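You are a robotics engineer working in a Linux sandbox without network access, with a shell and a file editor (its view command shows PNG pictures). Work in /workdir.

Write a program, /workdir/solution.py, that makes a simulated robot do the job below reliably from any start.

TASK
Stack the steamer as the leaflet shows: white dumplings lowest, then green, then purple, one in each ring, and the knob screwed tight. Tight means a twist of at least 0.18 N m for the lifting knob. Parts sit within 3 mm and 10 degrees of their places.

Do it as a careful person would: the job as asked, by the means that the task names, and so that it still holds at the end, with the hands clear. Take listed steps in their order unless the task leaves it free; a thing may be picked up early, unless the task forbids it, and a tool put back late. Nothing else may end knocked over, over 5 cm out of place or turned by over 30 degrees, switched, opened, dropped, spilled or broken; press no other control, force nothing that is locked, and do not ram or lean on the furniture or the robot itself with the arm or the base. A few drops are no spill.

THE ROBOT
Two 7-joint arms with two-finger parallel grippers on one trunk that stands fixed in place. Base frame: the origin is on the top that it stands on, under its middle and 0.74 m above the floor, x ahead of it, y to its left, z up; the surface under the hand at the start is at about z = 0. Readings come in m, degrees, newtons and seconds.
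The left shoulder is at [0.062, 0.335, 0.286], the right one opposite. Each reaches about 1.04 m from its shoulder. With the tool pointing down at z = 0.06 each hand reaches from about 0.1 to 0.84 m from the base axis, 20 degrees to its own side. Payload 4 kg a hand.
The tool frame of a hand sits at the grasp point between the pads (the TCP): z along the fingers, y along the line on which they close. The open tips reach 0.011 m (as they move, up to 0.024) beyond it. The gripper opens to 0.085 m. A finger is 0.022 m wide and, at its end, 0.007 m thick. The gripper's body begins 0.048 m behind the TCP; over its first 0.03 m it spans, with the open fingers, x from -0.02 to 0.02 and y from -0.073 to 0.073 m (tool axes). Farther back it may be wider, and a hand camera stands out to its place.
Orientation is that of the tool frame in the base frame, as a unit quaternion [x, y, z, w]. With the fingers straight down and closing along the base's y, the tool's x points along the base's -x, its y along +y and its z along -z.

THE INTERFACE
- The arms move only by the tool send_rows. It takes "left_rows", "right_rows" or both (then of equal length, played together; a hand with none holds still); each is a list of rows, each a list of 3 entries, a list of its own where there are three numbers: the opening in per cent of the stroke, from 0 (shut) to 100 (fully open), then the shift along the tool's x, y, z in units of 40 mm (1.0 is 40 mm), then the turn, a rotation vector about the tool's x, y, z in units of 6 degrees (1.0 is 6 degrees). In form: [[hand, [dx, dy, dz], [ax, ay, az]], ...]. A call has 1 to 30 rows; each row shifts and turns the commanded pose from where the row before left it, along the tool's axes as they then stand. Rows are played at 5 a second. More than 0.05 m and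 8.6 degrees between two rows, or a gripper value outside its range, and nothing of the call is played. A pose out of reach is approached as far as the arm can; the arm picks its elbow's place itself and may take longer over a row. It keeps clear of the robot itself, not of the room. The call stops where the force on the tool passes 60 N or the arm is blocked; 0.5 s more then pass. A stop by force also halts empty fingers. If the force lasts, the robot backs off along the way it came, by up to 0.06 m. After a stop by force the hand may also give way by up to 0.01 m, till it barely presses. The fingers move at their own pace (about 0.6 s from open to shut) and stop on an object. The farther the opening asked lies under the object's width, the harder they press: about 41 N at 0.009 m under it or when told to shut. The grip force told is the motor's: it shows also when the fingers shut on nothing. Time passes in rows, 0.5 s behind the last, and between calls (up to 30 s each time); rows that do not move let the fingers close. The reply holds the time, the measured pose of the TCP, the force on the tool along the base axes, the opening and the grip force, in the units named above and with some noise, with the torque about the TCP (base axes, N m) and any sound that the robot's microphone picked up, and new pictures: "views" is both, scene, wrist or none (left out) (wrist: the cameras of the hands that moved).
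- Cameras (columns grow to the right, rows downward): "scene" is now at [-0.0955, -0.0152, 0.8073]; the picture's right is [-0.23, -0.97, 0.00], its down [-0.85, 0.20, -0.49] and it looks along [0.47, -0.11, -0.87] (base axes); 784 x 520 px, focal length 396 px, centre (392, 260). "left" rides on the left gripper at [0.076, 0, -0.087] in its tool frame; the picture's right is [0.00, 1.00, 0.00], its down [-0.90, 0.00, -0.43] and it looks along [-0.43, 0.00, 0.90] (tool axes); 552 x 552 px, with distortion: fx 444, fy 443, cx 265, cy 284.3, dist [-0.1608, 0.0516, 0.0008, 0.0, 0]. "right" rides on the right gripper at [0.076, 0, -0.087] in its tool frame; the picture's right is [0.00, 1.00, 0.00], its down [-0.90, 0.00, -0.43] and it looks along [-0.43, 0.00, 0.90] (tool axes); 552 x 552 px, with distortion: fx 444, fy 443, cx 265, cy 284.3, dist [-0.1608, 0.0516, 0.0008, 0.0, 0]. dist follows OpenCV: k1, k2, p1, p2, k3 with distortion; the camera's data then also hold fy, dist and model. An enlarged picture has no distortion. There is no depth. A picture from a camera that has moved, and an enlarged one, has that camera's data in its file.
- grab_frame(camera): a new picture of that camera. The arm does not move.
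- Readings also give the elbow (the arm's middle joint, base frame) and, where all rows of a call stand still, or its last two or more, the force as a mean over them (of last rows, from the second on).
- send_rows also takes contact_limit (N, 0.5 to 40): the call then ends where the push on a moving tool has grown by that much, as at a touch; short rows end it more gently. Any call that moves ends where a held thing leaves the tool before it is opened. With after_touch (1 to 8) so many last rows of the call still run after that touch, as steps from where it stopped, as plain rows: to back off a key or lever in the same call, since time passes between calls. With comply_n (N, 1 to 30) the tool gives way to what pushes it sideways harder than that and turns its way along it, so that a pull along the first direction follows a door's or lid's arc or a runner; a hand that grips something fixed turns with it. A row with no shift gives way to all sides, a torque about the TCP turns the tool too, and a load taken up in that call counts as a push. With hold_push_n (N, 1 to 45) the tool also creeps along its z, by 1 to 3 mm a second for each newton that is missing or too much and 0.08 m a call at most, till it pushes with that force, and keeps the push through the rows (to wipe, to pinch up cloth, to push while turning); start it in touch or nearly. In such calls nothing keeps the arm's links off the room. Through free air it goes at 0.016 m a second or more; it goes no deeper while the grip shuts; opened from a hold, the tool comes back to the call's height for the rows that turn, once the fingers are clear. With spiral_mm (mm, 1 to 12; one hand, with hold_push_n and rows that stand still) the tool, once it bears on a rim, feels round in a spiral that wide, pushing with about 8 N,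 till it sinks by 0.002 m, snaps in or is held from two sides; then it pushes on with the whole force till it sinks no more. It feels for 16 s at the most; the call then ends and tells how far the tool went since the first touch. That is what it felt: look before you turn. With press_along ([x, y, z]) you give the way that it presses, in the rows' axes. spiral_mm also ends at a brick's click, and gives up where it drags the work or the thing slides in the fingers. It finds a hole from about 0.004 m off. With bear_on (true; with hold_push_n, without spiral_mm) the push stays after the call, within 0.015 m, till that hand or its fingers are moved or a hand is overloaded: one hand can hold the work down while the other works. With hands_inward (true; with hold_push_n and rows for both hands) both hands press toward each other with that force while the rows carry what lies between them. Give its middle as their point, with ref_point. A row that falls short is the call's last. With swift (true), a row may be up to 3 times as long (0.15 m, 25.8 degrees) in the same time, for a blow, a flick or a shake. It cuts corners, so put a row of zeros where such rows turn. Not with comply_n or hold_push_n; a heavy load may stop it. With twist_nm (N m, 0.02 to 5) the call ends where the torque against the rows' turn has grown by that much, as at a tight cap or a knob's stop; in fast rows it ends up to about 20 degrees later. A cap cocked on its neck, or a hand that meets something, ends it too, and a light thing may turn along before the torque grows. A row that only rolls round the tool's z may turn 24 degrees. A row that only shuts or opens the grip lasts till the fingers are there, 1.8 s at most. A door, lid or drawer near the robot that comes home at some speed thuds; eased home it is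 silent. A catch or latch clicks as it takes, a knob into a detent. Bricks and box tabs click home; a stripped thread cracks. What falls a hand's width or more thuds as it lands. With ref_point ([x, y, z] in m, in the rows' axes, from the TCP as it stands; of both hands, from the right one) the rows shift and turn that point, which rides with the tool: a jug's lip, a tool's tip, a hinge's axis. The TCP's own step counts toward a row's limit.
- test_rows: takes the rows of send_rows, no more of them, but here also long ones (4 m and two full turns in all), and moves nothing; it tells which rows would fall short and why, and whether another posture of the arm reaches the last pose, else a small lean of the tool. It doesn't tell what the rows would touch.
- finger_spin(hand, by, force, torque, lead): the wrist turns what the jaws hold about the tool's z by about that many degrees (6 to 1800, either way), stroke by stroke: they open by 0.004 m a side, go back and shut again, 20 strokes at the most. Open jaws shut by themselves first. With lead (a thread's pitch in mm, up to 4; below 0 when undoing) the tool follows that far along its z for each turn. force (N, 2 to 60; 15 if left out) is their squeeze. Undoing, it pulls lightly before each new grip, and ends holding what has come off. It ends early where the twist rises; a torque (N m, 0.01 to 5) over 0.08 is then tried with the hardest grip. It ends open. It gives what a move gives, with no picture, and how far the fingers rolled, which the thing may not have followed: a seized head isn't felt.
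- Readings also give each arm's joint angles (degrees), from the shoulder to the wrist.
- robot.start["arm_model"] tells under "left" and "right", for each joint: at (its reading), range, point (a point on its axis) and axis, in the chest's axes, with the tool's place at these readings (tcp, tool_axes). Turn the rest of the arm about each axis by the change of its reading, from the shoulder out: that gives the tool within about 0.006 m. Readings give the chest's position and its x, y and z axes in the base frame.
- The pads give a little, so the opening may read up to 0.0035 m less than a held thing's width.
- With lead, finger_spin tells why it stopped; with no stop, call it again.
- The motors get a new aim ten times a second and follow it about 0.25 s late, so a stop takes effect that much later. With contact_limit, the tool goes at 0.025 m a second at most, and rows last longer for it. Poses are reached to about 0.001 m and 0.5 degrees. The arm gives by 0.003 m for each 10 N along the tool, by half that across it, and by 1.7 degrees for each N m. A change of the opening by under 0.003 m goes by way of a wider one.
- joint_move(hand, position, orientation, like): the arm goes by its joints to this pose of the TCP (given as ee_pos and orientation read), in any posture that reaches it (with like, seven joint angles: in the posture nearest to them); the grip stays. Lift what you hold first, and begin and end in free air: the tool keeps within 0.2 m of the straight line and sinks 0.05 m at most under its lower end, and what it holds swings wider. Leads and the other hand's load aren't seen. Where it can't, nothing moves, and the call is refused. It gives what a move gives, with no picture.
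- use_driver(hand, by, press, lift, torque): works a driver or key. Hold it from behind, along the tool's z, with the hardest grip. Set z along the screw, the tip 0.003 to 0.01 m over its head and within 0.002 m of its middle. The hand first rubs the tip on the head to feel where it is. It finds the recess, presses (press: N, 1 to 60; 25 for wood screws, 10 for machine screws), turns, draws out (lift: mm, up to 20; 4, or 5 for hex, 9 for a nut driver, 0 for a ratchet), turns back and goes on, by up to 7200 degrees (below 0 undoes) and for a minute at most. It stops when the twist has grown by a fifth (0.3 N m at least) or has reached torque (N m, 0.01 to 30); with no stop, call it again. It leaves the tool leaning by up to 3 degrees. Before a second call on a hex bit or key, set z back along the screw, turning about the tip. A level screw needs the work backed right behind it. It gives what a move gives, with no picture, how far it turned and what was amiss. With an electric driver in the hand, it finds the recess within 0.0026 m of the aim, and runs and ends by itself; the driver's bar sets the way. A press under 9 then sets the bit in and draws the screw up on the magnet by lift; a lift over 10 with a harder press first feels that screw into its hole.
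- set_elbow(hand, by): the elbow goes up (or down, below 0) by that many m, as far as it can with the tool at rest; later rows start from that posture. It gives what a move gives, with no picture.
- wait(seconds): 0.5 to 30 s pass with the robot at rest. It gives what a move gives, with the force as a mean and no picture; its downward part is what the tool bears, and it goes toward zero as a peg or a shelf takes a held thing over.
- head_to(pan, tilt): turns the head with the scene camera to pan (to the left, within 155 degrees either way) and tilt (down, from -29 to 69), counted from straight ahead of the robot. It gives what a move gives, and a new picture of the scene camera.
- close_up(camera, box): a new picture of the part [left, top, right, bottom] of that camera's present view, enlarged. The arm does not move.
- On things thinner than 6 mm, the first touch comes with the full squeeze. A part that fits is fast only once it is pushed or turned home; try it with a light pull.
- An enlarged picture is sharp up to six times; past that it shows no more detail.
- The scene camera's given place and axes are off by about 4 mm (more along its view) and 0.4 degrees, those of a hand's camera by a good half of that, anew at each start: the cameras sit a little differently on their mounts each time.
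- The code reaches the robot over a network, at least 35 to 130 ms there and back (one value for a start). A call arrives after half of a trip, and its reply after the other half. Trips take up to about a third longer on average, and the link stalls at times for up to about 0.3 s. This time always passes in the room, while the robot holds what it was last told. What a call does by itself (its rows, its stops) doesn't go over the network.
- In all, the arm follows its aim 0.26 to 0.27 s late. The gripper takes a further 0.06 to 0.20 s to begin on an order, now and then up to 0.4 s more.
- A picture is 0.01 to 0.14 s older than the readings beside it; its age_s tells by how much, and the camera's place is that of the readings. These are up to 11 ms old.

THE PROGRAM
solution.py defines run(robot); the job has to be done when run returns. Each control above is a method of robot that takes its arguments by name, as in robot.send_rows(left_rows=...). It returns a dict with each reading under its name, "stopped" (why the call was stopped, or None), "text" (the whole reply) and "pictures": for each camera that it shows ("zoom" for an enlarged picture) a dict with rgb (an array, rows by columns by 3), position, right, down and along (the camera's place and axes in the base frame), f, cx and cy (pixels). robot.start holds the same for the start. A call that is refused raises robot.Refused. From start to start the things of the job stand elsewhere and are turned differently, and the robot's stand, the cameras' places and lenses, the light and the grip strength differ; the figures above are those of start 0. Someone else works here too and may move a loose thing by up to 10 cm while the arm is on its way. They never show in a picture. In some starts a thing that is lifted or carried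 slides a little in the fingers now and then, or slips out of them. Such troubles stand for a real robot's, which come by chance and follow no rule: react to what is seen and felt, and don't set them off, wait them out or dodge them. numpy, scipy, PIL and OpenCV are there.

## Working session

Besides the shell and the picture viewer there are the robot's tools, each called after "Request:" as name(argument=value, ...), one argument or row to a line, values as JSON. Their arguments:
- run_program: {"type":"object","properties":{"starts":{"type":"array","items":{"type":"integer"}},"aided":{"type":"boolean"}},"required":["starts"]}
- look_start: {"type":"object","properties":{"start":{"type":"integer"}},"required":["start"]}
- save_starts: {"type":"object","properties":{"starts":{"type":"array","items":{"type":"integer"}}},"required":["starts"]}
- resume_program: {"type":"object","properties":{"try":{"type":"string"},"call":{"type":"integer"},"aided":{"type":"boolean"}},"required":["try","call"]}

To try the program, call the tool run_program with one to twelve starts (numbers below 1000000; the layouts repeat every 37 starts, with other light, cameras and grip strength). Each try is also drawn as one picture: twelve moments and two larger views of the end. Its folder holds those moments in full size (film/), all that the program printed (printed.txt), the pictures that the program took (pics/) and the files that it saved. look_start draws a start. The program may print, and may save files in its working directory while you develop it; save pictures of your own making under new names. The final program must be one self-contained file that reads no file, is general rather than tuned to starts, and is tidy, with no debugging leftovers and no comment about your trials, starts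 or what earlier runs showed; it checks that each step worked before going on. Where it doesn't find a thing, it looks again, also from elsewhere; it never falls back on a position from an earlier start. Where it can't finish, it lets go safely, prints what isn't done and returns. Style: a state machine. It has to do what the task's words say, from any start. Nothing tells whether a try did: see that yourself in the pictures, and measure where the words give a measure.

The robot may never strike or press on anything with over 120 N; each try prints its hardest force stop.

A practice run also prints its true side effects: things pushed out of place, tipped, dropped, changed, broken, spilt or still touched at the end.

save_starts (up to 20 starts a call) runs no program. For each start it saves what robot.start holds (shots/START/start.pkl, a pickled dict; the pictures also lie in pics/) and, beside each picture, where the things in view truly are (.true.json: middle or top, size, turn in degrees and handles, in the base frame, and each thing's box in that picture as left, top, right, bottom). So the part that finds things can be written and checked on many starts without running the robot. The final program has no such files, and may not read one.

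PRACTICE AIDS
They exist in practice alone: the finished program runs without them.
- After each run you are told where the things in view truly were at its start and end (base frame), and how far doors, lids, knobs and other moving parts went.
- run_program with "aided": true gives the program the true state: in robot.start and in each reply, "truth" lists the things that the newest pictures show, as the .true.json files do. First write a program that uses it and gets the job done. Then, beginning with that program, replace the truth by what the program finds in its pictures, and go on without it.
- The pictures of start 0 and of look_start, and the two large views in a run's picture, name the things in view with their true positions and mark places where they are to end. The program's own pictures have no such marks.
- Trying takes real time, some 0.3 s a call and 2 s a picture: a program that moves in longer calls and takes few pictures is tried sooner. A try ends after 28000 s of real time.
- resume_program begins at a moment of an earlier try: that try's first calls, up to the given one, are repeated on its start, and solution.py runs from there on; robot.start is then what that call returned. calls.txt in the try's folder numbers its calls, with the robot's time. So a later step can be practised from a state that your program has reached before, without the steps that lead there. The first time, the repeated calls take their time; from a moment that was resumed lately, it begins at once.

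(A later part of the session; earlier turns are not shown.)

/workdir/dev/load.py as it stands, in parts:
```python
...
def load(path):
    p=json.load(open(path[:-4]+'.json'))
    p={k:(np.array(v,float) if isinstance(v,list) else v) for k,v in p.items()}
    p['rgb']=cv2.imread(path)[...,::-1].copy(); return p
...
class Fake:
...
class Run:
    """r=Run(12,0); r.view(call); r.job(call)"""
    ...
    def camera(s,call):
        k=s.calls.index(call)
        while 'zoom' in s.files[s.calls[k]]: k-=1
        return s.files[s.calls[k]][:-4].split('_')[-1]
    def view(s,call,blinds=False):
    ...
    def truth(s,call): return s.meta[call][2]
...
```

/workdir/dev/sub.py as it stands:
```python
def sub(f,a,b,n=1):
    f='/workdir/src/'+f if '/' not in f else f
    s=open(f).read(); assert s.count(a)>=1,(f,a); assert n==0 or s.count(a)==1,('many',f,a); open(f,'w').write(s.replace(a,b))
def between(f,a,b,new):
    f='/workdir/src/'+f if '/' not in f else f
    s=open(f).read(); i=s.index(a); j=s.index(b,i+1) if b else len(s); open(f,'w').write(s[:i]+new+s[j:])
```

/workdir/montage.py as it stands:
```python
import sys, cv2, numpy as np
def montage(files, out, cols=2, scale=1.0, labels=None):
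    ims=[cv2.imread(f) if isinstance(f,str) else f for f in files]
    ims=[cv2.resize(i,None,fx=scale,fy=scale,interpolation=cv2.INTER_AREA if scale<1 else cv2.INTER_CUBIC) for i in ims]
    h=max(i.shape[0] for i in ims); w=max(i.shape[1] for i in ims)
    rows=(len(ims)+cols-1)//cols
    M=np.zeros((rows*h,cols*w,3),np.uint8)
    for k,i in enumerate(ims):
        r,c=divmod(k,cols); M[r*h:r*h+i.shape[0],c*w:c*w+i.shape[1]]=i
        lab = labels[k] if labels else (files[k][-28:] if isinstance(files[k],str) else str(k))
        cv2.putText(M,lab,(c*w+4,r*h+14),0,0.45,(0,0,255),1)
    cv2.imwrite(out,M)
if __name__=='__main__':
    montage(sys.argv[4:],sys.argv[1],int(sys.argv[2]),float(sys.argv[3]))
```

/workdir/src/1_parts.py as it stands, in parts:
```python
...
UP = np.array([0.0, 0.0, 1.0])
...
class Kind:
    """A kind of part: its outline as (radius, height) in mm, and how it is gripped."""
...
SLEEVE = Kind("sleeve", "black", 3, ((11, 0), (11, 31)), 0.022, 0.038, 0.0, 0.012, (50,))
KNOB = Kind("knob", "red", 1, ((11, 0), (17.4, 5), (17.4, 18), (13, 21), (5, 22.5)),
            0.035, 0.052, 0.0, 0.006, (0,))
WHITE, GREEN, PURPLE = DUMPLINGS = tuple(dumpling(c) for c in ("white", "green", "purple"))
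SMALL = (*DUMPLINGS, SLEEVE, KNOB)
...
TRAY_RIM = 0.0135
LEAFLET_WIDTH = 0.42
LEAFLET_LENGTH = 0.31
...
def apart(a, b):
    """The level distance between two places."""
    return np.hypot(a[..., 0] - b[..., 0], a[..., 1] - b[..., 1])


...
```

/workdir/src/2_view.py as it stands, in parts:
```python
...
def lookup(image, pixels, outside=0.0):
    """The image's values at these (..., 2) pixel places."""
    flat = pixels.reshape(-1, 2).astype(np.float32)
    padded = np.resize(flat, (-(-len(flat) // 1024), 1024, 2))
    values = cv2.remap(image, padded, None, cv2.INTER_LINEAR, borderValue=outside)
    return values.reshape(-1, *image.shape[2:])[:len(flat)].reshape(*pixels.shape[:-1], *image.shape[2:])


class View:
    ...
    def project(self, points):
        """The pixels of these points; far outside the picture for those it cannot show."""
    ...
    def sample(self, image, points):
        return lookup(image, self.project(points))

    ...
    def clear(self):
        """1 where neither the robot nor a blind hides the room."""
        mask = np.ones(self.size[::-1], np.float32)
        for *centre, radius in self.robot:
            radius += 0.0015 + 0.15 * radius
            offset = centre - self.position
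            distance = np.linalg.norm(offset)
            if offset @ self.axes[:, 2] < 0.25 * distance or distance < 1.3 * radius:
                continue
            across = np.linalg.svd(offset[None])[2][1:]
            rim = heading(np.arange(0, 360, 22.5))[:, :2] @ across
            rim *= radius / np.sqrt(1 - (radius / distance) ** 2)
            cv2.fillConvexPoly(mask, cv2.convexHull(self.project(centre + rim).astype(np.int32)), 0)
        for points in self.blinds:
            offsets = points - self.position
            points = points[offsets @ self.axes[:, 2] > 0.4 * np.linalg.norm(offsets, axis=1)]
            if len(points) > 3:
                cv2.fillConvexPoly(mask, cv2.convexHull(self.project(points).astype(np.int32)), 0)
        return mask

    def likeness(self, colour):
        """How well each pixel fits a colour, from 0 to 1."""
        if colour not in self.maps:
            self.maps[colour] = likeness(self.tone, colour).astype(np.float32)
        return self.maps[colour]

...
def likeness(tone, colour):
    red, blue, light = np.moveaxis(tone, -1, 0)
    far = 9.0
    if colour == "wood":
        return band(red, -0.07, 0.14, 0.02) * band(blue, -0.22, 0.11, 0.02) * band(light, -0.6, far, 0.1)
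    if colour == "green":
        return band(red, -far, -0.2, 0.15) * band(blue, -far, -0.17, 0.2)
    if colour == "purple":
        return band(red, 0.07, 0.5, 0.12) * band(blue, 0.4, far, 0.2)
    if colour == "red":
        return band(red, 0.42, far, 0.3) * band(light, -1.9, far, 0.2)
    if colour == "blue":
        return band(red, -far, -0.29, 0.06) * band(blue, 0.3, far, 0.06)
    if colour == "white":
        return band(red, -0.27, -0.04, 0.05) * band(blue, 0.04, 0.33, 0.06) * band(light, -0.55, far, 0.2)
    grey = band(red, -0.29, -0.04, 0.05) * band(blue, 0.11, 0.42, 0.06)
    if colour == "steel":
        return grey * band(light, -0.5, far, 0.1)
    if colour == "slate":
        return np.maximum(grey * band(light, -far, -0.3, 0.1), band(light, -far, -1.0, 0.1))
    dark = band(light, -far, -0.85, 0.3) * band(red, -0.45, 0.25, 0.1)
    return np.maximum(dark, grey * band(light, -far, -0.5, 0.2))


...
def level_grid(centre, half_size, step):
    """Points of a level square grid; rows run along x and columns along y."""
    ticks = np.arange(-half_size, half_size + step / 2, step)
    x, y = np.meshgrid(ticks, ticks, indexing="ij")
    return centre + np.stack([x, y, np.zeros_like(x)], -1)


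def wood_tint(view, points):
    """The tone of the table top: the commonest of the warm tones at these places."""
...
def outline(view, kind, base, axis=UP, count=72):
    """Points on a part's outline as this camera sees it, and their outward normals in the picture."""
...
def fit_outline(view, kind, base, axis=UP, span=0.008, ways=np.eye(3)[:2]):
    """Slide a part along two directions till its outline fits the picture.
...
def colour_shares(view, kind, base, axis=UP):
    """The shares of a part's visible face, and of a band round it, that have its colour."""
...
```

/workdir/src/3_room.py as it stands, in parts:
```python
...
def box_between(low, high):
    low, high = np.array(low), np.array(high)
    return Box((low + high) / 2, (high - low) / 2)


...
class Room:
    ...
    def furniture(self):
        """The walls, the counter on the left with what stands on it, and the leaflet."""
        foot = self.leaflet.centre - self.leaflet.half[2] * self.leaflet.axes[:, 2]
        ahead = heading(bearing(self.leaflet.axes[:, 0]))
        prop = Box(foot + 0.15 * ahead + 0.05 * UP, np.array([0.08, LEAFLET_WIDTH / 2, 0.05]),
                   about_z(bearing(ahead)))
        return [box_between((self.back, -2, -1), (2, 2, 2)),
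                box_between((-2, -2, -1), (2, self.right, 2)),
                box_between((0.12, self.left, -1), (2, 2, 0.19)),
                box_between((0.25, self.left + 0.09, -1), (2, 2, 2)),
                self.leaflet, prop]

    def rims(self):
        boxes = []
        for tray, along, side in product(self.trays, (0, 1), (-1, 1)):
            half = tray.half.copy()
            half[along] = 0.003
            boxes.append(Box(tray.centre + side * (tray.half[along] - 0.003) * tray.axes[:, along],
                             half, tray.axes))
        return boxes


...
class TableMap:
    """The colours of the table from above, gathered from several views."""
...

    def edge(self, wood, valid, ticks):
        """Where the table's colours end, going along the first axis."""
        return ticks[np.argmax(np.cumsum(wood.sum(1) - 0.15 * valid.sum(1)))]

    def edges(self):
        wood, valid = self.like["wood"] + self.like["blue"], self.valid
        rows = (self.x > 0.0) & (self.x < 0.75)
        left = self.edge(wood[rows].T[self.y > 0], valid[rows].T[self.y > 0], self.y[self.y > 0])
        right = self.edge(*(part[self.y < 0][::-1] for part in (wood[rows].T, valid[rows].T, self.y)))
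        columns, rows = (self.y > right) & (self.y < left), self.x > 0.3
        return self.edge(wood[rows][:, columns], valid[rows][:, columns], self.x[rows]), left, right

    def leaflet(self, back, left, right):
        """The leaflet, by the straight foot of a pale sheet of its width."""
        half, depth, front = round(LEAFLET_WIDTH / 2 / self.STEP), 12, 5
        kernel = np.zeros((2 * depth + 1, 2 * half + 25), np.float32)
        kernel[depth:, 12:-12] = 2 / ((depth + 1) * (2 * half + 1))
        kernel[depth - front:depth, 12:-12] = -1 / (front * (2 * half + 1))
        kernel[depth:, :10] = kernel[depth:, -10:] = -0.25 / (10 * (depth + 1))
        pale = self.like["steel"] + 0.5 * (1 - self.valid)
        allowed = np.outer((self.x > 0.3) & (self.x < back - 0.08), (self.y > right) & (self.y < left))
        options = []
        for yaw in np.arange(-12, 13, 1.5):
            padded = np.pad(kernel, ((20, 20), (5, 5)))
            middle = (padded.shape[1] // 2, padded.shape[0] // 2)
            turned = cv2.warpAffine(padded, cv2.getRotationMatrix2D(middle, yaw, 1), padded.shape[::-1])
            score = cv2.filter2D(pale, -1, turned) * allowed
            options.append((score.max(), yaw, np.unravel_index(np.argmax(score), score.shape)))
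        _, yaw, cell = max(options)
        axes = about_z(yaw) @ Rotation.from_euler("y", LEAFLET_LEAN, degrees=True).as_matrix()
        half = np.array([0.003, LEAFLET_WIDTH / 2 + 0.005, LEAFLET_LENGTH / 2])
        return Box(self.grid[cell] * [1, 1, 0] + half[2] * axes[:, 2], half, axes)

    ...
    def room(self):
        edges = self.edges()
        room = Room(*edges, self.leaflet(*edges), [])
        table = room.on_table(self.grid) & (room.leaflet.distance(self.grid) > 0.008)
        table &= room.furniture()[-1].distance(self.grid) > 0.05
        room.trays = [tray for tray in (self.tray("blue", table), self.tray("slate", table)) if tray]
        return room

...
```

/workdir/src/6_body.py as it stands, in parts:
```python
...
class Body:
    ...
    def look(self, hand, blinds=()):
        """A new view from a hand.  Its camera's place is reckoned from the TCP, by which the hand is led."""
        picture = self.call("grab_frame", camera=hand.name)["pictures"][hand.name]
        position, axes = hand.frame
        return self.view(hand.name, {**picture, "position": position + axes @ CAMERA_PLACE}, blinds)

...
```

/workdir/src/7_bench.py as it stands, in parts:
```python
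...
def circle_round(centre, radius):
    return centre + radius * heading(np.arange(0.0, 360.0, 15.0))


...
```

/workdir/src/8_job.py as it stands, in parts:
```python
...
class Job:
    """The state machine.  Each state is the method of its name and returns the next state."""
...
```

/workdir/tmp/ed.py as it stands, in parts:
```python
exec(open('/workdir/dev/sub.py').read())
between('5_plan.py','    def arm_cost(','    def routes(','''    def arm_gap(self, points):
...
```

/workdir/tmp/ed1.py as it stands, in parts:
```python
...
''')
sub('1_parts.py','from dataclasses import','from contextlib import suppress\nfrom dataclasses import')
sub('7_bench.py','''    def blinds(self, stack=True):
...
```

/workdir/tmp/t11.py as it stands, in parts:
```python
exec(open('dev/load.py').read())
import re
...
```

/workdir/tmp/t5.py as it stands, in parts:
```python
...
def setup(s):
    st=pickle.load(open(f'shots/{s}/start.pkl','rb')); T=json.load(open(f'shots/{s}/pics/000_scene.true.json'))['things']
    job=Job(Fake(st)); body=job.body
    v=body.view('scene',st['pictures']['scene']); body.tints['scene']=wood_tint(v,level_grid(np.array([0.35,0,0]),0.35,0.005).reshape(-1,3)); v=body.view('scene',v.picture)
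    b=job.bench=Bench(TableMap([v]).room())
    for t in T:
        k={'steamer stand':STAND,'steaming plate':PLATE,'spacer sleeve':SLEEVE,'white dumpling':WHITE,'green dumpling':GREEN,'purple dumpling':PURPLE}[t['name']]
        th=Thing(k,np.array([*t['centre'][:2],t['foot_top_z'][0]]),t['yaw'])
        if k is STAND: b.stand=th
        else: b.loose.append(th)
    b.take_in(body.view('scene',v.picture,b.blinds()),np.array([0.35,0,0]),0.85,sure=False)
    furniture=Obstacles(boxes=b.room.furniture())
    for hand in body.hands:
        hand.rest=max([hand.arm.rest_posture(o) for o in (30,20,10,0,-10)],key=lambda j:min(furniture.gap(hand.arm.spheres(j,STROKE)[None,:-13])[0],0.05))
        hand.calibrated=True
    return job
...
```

View /workdir/tmp/m1.png

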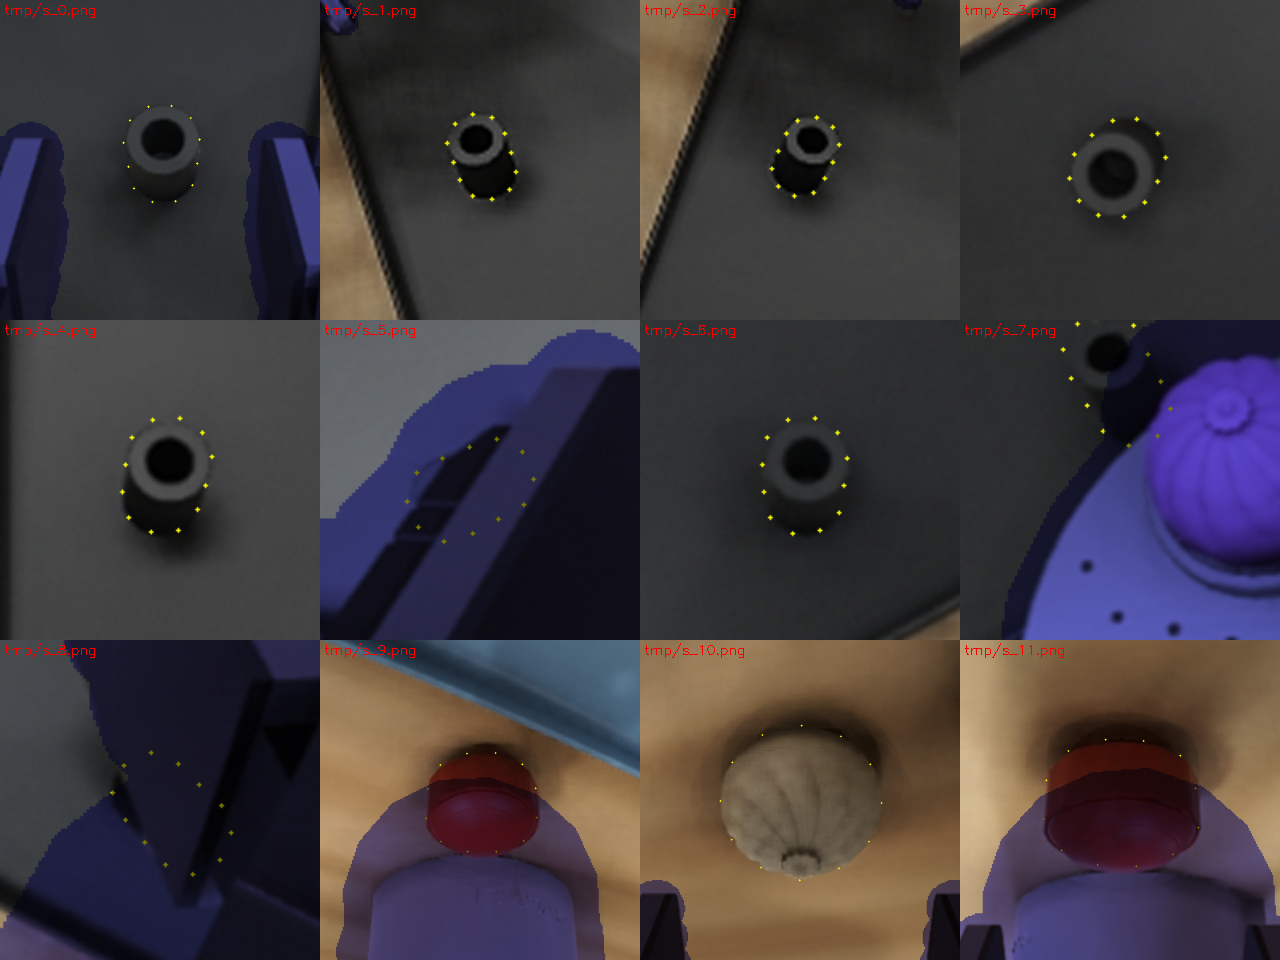

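```bash
cd /workdir; cat > tmp/e.py <<'E'
exec(open('dev/sub.py').read())
sub('1_parts.py','''WHITE, GREEN, PURPLE''','''BORE = Kind("sleeve's bore", "black", 3, ((6.2, 31),))
ROD_END = Kind("rod's end", "bright", 1, ((2, 186),))
WHITE, GREEN, PURPLE''')
sub('1_parts.py','''LEAFLET_WIDTH = 0.42''','''TALLEST = 0.031             # of the small parts
TABLE_WIDTH = 1.195
LEAFLET_WIDTH = 0.42''')
sub('2_view.py','''            cv2.fillConvexPoly(mask, cv2.convexHull(self.project(centre + rim).astype(np.int32)), 0)
''','''            rim = np.maximum(centre + rim, (-np.inf, -np.inf, TALLEST))
            cv2.fillConvexPoly(mask, cv2.convexHull(self.project(rim).astype(np.int32)), 0)
''')
sub('2_view.py','''        """1 where neither the robot nor a blind hides the room."""''','''        """1 where neither the robot nor a blind hides the parts on the table."""''')
sub('2_view.py','''    if colour == "steel":
        return likeness(tone, colour)
''','''    if colour == "steel":
        return likeness(tone, colour)
    if colour == "bright":
        return light / 0.3
''')
between('3_room.py','''        return [box_between((self.back, -2, -1)''','''    def rims''','''        counter = box_between((self.back - 0.63, self.left - 0.012, -1), (2, 2, 0.18))
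        cooker = box_between((self.back - 0.37, self.left + 0.01, -1), (2, 2, 0.43))
        clutter = box_between((self.back - 0.55, self.left + 0.09, -1), (2, 2, 2))
        return [box_between((self.back, -2, -1), (2, 2, 2)), box_between((-2, -2, -1), (2, self.right, 2)),
                counter, cooker, clutter, self.leaflet, prop]

''')
between('3_room.py','''    def edge(self''','''    def leaflet(''','''    def edges(self):
        """The table's back, left and right edges: those that take in the most of its colours."""
        gain = self.like["wood"] + self.like["blue"] - 0.25 * self.valid
        total = np.cumsum(gain[(self.x > 0.0) & (self.x < 0.75)].sum(0))
        width = round(TABLE_WIDTH / self.STEP)
        right = np.argmax(total[width:] - total[:-width])
        rows = self.x > 0.3
        back = np.argmax(np.cumsum((gain + 0.1 * self.valid)[rows, right:right + width].sum(1)))
        return self.x[rows][back], self.y[right + width], self.y[right]

''')
E
python tmp/e.py; cat > tmp/a.py <<'E'
exec(open('dev/load.py').read())
for s in range(20):
    st=pickle.load(open(f'shots/{s}/start.pkl','rb')); T=json.load(open(f'shots/{s}/pics/000_scene.true.json'))['things']
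    job=Job(Fake(st)); body=job.body
    v=body.view('scene',st['pictures']['scene']); body.tints['scene']=wood_tint(v,level_grid(np.array([0.35,0,0]),0.35,0.005).reshape(-1,3)); v=body.view('scene',v.picture)
    P=np.array([t['centre'] for t in T if 'plate' in t['name']]).max(0)
    print(s,(np.array(TableMap([v]).edges())-P[[0,1,1]]).round(3),P,end=' | ')
print()
for run,s in [(21,k) for k in (1,2,4,6,8,10,11,13)]+[(20,k) for k in (0,3,5,7,9,12)]:
    r=Run(run,s); P=np.array([t['centre'] for t in r.truth(9) if 'plate' in t['name']]).max(0)
    sc=[c for c in r.calls if 'scene' in r.files[c]]
    print(s,[(np.array(TableMap([r.view(c) for c in cs]).edges())-P[[0,1,1]]).round(3) for cs in (sc[:2],sc[2:4])])
E
python tmp/a.py
```

```text
0 [ 0.33   0.242 -0.952] [0.466 0.262 0.013] | 1 [ 0.324  0.24  -0.954] [0.466 0.162 0.013] | 2 [ 0.35   0.228 -0.966] [0.416 0.312 0.013] | 3 [ 0.342  0.231 -0.963] [0.466 0.162 0.013] | 4 [ 0.341  0.223 -0.971] [0.416 0.512 0.013] | 5 [ 0.35   0.214 -0.98 ] [0.416 0.512 0.013] | 6 [ 0.327  0.227 -0.967] [0.43  0.526 0.013] | 7 [ 0.333  0.235 -0.959] [0.466 0.362 0.013] | 8 [ 0.329  0.232 -0.962] [0.416 0.512 0.013] | 9 [ 0.348  0.232 -0.962] [0.466 0.512 0.013] | 10 [ 0.333  0.238 -0.956] [0.466 0.362 0.013] | 11 [ 0.351  0.231 -0.963] [0.466 0.162 0.013] | 12 [ 0.327  0.232 -0.962] [0.466 0.362 0.013] | 13 [ 0.356  0.244 -0.95 ] [0.416 0.512 0.013] | 14 [ 0.318  0.232 -0.962] [0.466 0.362 0.013] | 15 [ 0.351  0.235 -0.959] [0.466 0.362 0.013] | 16 [ 0.339  0.235 -0.959] [0.466 0.362 0.013] | 17 [ 0.339  0.237 -0.957] [0.466 0.162 0.013] | 18 [ 0.333  0.23  -0.964] [0.466 0.262 0.013] | 19 [ 0.33   0.232 -0.962] [0.466 0.362 0.013] | 
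1 [array([ 0.336,  0.237, -0.957]), array([ 0.333,  0.237, -0.957])]
2 [array([ 0.335,  0.234, -0.96 ]), array([ 0.335,  0.234, -0.96 ])]
4 [array([ 0.329,  0.235, -0.959]), array([ 0.329,  0.235, -0.959])]
6 [array([ 0.315,  0.221, -0.973]), array([ 0.312,  0.221, -0.973])]
8 [array([ 0.329,  0.235, -0.959]), array([ 0.329,  0.235, -0.959])]
10 [array([ 0.33 ,  0.232, -0.962]), array([ 0.33 ,  0.232, -0.962])]
11 [array([ 0.333,  0.234, -0.96 ]), array([ 0.333,  0.234, -0.96 ])]
13 [array([ 0.359,  0.244, -0.95 ]), array([ 0.359,  0.244, -0.95 ])]
0 [array([ 0.33 ,  0.233, -0.961]), array([ 0.33 ,  0.233, -0.961])]
3 [array([ 0.336,  0.228, -0.966]), array([ 0.333,  0.234, -0.96 ])]
5 [array([ 0.329,  0.232, -0.962]), array([ 0.329,  0.232, -0.962])]
7 [array([ 0.339,  0.235, -0.959]), array([ 0.336,  0.232, -0.962])]
9 [array([ 0.33 ,  0.235, -0.959]), array([ 0.33 ,  0.235, -0.959])]
12 [array([ 0.33 ,  0.232, -0.962]), array([ 0.33 ,  0.232, -0.962])]
```

```bash
cd /workdir; cat > tmp/t12.py <<'E'
# cue statistics for true parts in hand views and scene zooms
exec(open('dev/load.py').read())
KN={'spacer sleeve':SLEEVE,'white dumpling':WHITE,'green dumpling':GREEN,'purple dumpling':PURPLE,'lifting knob':KNOB}
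rows=[]
for run,s in eval(sys.argv[1]):
    r=Run(run,s)
    for c in r.calls:
        if c<r.states[0] or c not in r.meta or not r.meta[c][2]: continue
        if 'scene' in r.files[c]: continue
        v=r.view(c,True); cam=r.camera(c)
        for t in r.truth(c):
            k=KN.get(t['name'])
            if k not in (SLEEVE,WHITE) or t['foot_top_z'][0]>0.006: continue
            at=np.array([*t['centre'][:2],t['foot_top_z'][0]]); d=np.linalg.norm(v.position-at)
            if cam!='scene' and d>0.42: continue
            if v.sample(v.clear,circle_round(at+0.015*UP,k.radius)).mean()<0.6: continue
            b,fit,iv=fit_outline(v,k,at,span=0.009); face,around=colour_shares(v,k,b)
            row=dict(run=run,s=s,c=c,cam=cam,k=k.name,d=d,fit=fit,iv=iv,face=face,around=around,err=1000*float(apart(b,at)))
            if k is SLEEVE:
                b2,f2,iv2=fit_outline(v,BORE,at,span=0.009); row.update(bfit=f2,biv=iv2,berr=1000*float(apart(b2,at)))
            else:
                rim,_=outline(v,k,b,UP,36); px=v.project(rim); fp=np.vstack([px.mean(0)+q*(px-px.mean(0)) for q in (0.3,0.55,0.8)])
                row.update(tone=np.median(lookup(v.tone,fp),0))
            rows.append(row)
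pickle.dump(rows,open(sys.argv[2],'wb'))
E
(python tmp/t12.py "[(21,k) for k in (1,2,4,6,8,10,11,13)]" tmp/r1.pkl & python tmp/t12.py "[(20,k) for k in (0,3,5,7,9,12)]" tmp/r2.pkl; wait); cat > tmp/a.py <<'E'
import pickle,numpy as np
np.set_printoptions(precision=2,suppress=True,linewidth=200)
R=pickle.load(open('tmp/r1.pkl','rb'))+pickle.load(open('tmp/r2.pkl','rb'))
q=lambda x:np.percentile(x,[0,1,5,25,50,75,95,99,100],axis=0).T
for name,sel in (('near',lambda r:r['cam']!='scene' and r['d']<0.25),('far',lambda r:r['cam']!='scene' and r['d']>=0.25),('scene',lambda r:r['cam']=='scene')):
    S=[r for r in R if sel(r) and r['k']=='sleeve' and r['biv']>0.8]; W=[r for r in R if sel(r) and r['k']!='sleeve']
    print(name,len(S),len(W))
    for k in ('fit','bfit','err','berr'): print('  S',k,q([r[k] for r in S]))
    for k in ('fit','face','around','err'): print('  W',k,q([r[k] for r in W]))
    print(q([r['tone'] for r in W]))
E
python tmp/a.py
```

```text
near 74 130
  S fit [0.3  0.61 0.75 0.87 0.92 0.95 0.98 0.99 0.99]
  S bfit [0.38 0.42 0.48 0.85 0.92 0.98 0.99 1.   1.  ]
  S err [0.05 0.07 0.14 0.35 0.52 0.76 1.03 2.46 5.54]
  S berr [ 0.13  0.14  0.24  0.47  0.64  0.96  6.17  9.78 12.98]
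  W fit [0.62 0.64 0.76 0.92 0.97 0.99 1.   1.   1.  ]
  W face [0.38 0.39 0.56 0.9  0.97 1.   1.   1.   1.  ]
  W around [0.   0.   0.   0.   0.   0.   0.13 0.19 0.19]
  W err [0.05 0.06 0.15 0.43 0.68 1.   1.5  2.46 2.62]
[[-0.15 -0.15 -0.14 -0.12 -0.11 -0.1  -0.08 -0.05 -0.05]
 [ 0.03  0.03  0.08  0.14  0.17  0.18  0.21  0.23  0.24]
 [-0.58 -0.56 -0.36 -0.09  0.05  0.16  0.31  0.36  0.38]]
far 219 115
  S fit [0.18 0.27 0.54 0.96 0.98 0.99 1.   1.   1.  ]
  S bfit [0.22 0.24 0.88 0.96 0.99 1.   1.   1.   1.  ]
  S err [ 0.07  0.32  0.51  0.85  1.17  1.7   5.75  8.85 15.14]
  S berr [ 0.02  0.09  0.21  0.69  1.02  1.5   3.72 10.48 16.1 ]
  W fit [0.09 0.14 0.24 0.97 0.98 1.   1.   1.   1.  ]
  W face [0.68 0.76 0.9  0.98 1.   1.   1.   1.   1.  ]
  W around [0.   0.   0.   0.   0.   0.02 0.73 0.91 0.94]
  W err [ 0.06  0.14  0.46  0.68  1.07  2.47  6.19 11.93 12.97]
[[-0.19 -0.18 -0.17 -0.14 -0.13 -0.12 -0.1  -0.1  -0.09]
 [ 0.14  0.15  0.17  0.19  0.22  0.24  0.28  0.31  0.31]
 [-0.26 -0.19 -0.06  0.2   0.28  0.4   0.49  0.59  0.6 ]]
scene 23 3
  S fit [0.61 0.62 0.64 0.96 0.99 1.   1.   1.   1.  ]
  S bfit [0.96 0.96 0.97 0.98 1.   1.   1.   1.   1.  ]
  S err [0.28 0.31 0.43 0.88 1.54 2.05 6.19 6.54 6.61]
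  S berr [0.14 0.16 0.2  0.54 1.23 1.74 2.61 4.08 4.48]
  W fit [0.97 0.97 0.97 0.97 0.97 0.98 1.   1.   1.  ]
  W face [0.92 0.92 0.93 0.96 1.   1.   1.   1.   1.  ]
  W around [0.   0.   0.01 0.03 0.06 0.06 0.06 0.06 0.06]
  W err [1.09 1.09 1.11 1.17 1.24 1.57 1.83 1.88 1.89]
[[-0.14 -0.14 -0.14 -0.14 -0.14 -0.12 -0.11 -0.11 -0.11]
 [ 0.15  0.15  0.16  0.18  0.22  0.22  0.22  0.22  0.22]
 [-0.17 -0.16 -0.13  0.03  0.22  0.23  0.23  0.23  0.23]]
```

```bash
cd /workdir; ls; wc -l src/*; cat build.py; cat src/1_parts.py
```

```text
build.py
dev
montage.py
notable.py
ortho.py
pics
runs
shots
show.sh
solution.py
src
start0
tmp
   134 src/1_parts.py
   421 src/2_view.py
   171 src/3_room.py
   163 src/4_arm.py
   230 src/5_plan.py
   219 src/6_body.py
   170 src/7_bench.py
   734 src/8_job.py
  2242 total
"""python build.py [dev [statefile statename [extra.py]]]"""
import sys,glob,base64,zlib,re
s=''.join(open(f).read() for f in sorted(glob.glob('/workdir/src/*.py')))
if len(sys.argv)>1:
    h=open('/workdir/dev/hooks.py').read()
    if len(sys.argv)>3:
        n=int(re.search(r'state_(\d+)',sys.argv[2]).group(1))
        h=h.replace('_RESUME=None','_RESUME=%r'%((sys.argv[3],base64.b64encode(zlib.compress(open(sys.argv[2],'rb').read())).decode(),n),))
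    s+=h
    for f in sys.argv[4:] if len(sys.argv)>3 else sys.argv[2:]: s+='\n'+open(f).read()
compile(s,'solution.py','exec'); open('/workdir/solution.py','w').write(s); print(len(s.split('\n')),'lines')
"""Stack the dumpling steamer as its leaflet shows and screw the knob tight.

The file is laid out from the bottom up: the parts, the cameras, the arms, the
route planner, and last the state machine that does the job.

Lengths are in metres and angles in degrees unless a name says otherwise.  A
hand's pose is the vector (x, y, z, azimuth, tilt): the azimuth is where the
hand's camera side points, and a positive tilt swings the fingertips that way.
The line on which the fingers close always stays level.
"""
from contextlib import suppress
from dataclasses import dataclass, field
from enum import Enum, auto
from functools import cached_property
from itertools import product

import cv2
import numpy as np
from scipy.optimize import least_squares
from scipy.spatial.transform import Rotation

# ---------------------------------------------------------------- the parts

MM = 0.001
UP = np.array([0.0, 0.0, 1.0])
HANDS = ("left", "right")


@dataclass(frozen=True)
class Kind:
    """A kind of part: its outline as (radius, height) in mm, and how it is gripped."""

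    name: str
    colour: str
    count: int
    outline: tuple
    width: float = 0.0      # between the pads
    gap: float = 0.0        # how far the fingers open for it
    squeeze: float = 0.0    # the opening asked for to hold it
    foot: float = 0.0       # the pads' lowest corner over the part's base
    tilts: tuple = ()       # the hand's tilts with which it can be put on the stand

    @property
    def radius(self):
        return max(r for r, _ in self.outline) * MM

    @property
    def height(self):
        return max(h for _, h in self.outline) * MM


def dumpling(colour):
    outline = ((16, 0), (18.4, 4), (19.6, 8.5), (19.6, 12.7), (18.3, 17), (15.5, 21.4),
               (10.6, 25.5), (4.4, 30.5))
    return Kind(f"{colour} dumpling", colour, 4, outline, 0.038, 0.054, 0.034, 0.0058,
                (-16, -25, -35))


STAND = Kind("stand", "steel", 1, ((74, 0), (74, 12)))
PLATE = Kind("plate", "steel", 3, ((72, 0), (72, 2)), 0.022, 0.031, 0.0, 0.004, (50,))
SLEEVE = Kind("sleeve", "black", 3, ((11, 0), (11, 31)), 0.022, 0.038, 0.0, 0.012, (50,))
KNOB = Kind("knob", "red", 1, ((11, 0), (17.4, 5), (17.4, 18), (13, 21), (5, 22.5)),
            0.035, 0.052, 0.0, 0.006, (0,))
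BORE = Kind("sleeve's bore", "black", 3, ((6.2, 31),))
ROD_END = Kind("rod's end", "bright", 1, ((2, 186),))
WHITE, GREEN, PURPLE = DUMPLINGS = tuple(dumpling(c) for c in ("white", "green", "purple"))
SMALL = (*DUMPLINGS, SLEEVE, KNOB)

# The leaflet's steps as (part, tier).
STEPS = tuple((kind, tier) for tier, filling in enumerate(DUMPLINGS)
              for kind in (PLATE, filling, filling, filling, filling, SLEEVE)) + ((KNOB, 3),)

COLLAR_TOP = 0.028          # the lowest plate rests here
TIER = 0.048                # one hub and one sleeve
HUB_HEIGHT = 0.017
PLATE_SKIN = 0.002
RING_CIRCLE = 0.046
ROD_SIDE = 0.008
ROD_SHOULDER = 0.166        # the square section ends here
ROD_TOP = 0.186
KNOB_LOOSE = 0.179          # the knob's base when it rests on the thread's first turn
TRAY_FLOOR = 0.004
TRAY_RIM = 0.0135
TALLEST = 0.031             # of the small parts
TABLE_WIDTH = 1.195
LEAFLET_WIDTH = 0.42
LEAFLET_LENGTH = 0.31
LEAFLET_LEAN = 28.0


def heading(azimuth):
    """The level unit vector(s) at that azimuth."""
    angle = np.radians(azimuth)
    return np.stack([np.cos(angle), np.sin(angle), np.zeros_like(angle)], -1)


def bearing(vector):
    return np.degrees(np.arctan2(vector[..., 1], vector[..., 0]))


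def wrap(angle, period=360.0):
    return (angle + period / 2) % period - period / 2


def apart(a, b):
    """The level distance between two places."""
    return np.hypot(a[..., 0] - b[..., 0], a[..., 1] - b[..., 1])


def about_z(angle):
    return Rotation.from_euler("z", angle, degrees=True).as_matrix()


def plate_dots():
    """The steam holes of a plate whose rings lie along x and y, from the middle of its base."""
    ring = [RING_CIRCLE * heading(0) + radius * heading(angle)
            for radius, step in ((0.006, 90), (0.013, 30)) for angle in range(0, 360, step)]
    between = [radius * heading(angle) for radius, angle in
               ((0.030, 45), (0.042, 45), (0.054, 45), (0.064, 37), (0.064, 53))]
    quarter = np.array(ring + between) + PLATE_SKIN * UP
    return np.vstack([quarter @ about_z(90 * k).T for k in range(4)])


PLATE_DOTS = plate_dots()


@dataclass(eq=False)
class Thing:
    """One part in the room: the middle of its base and, for a plate or the stand, its yaw."""

    kind: Kind
    at: np.ndarray
    yaw: float = 0.0
```

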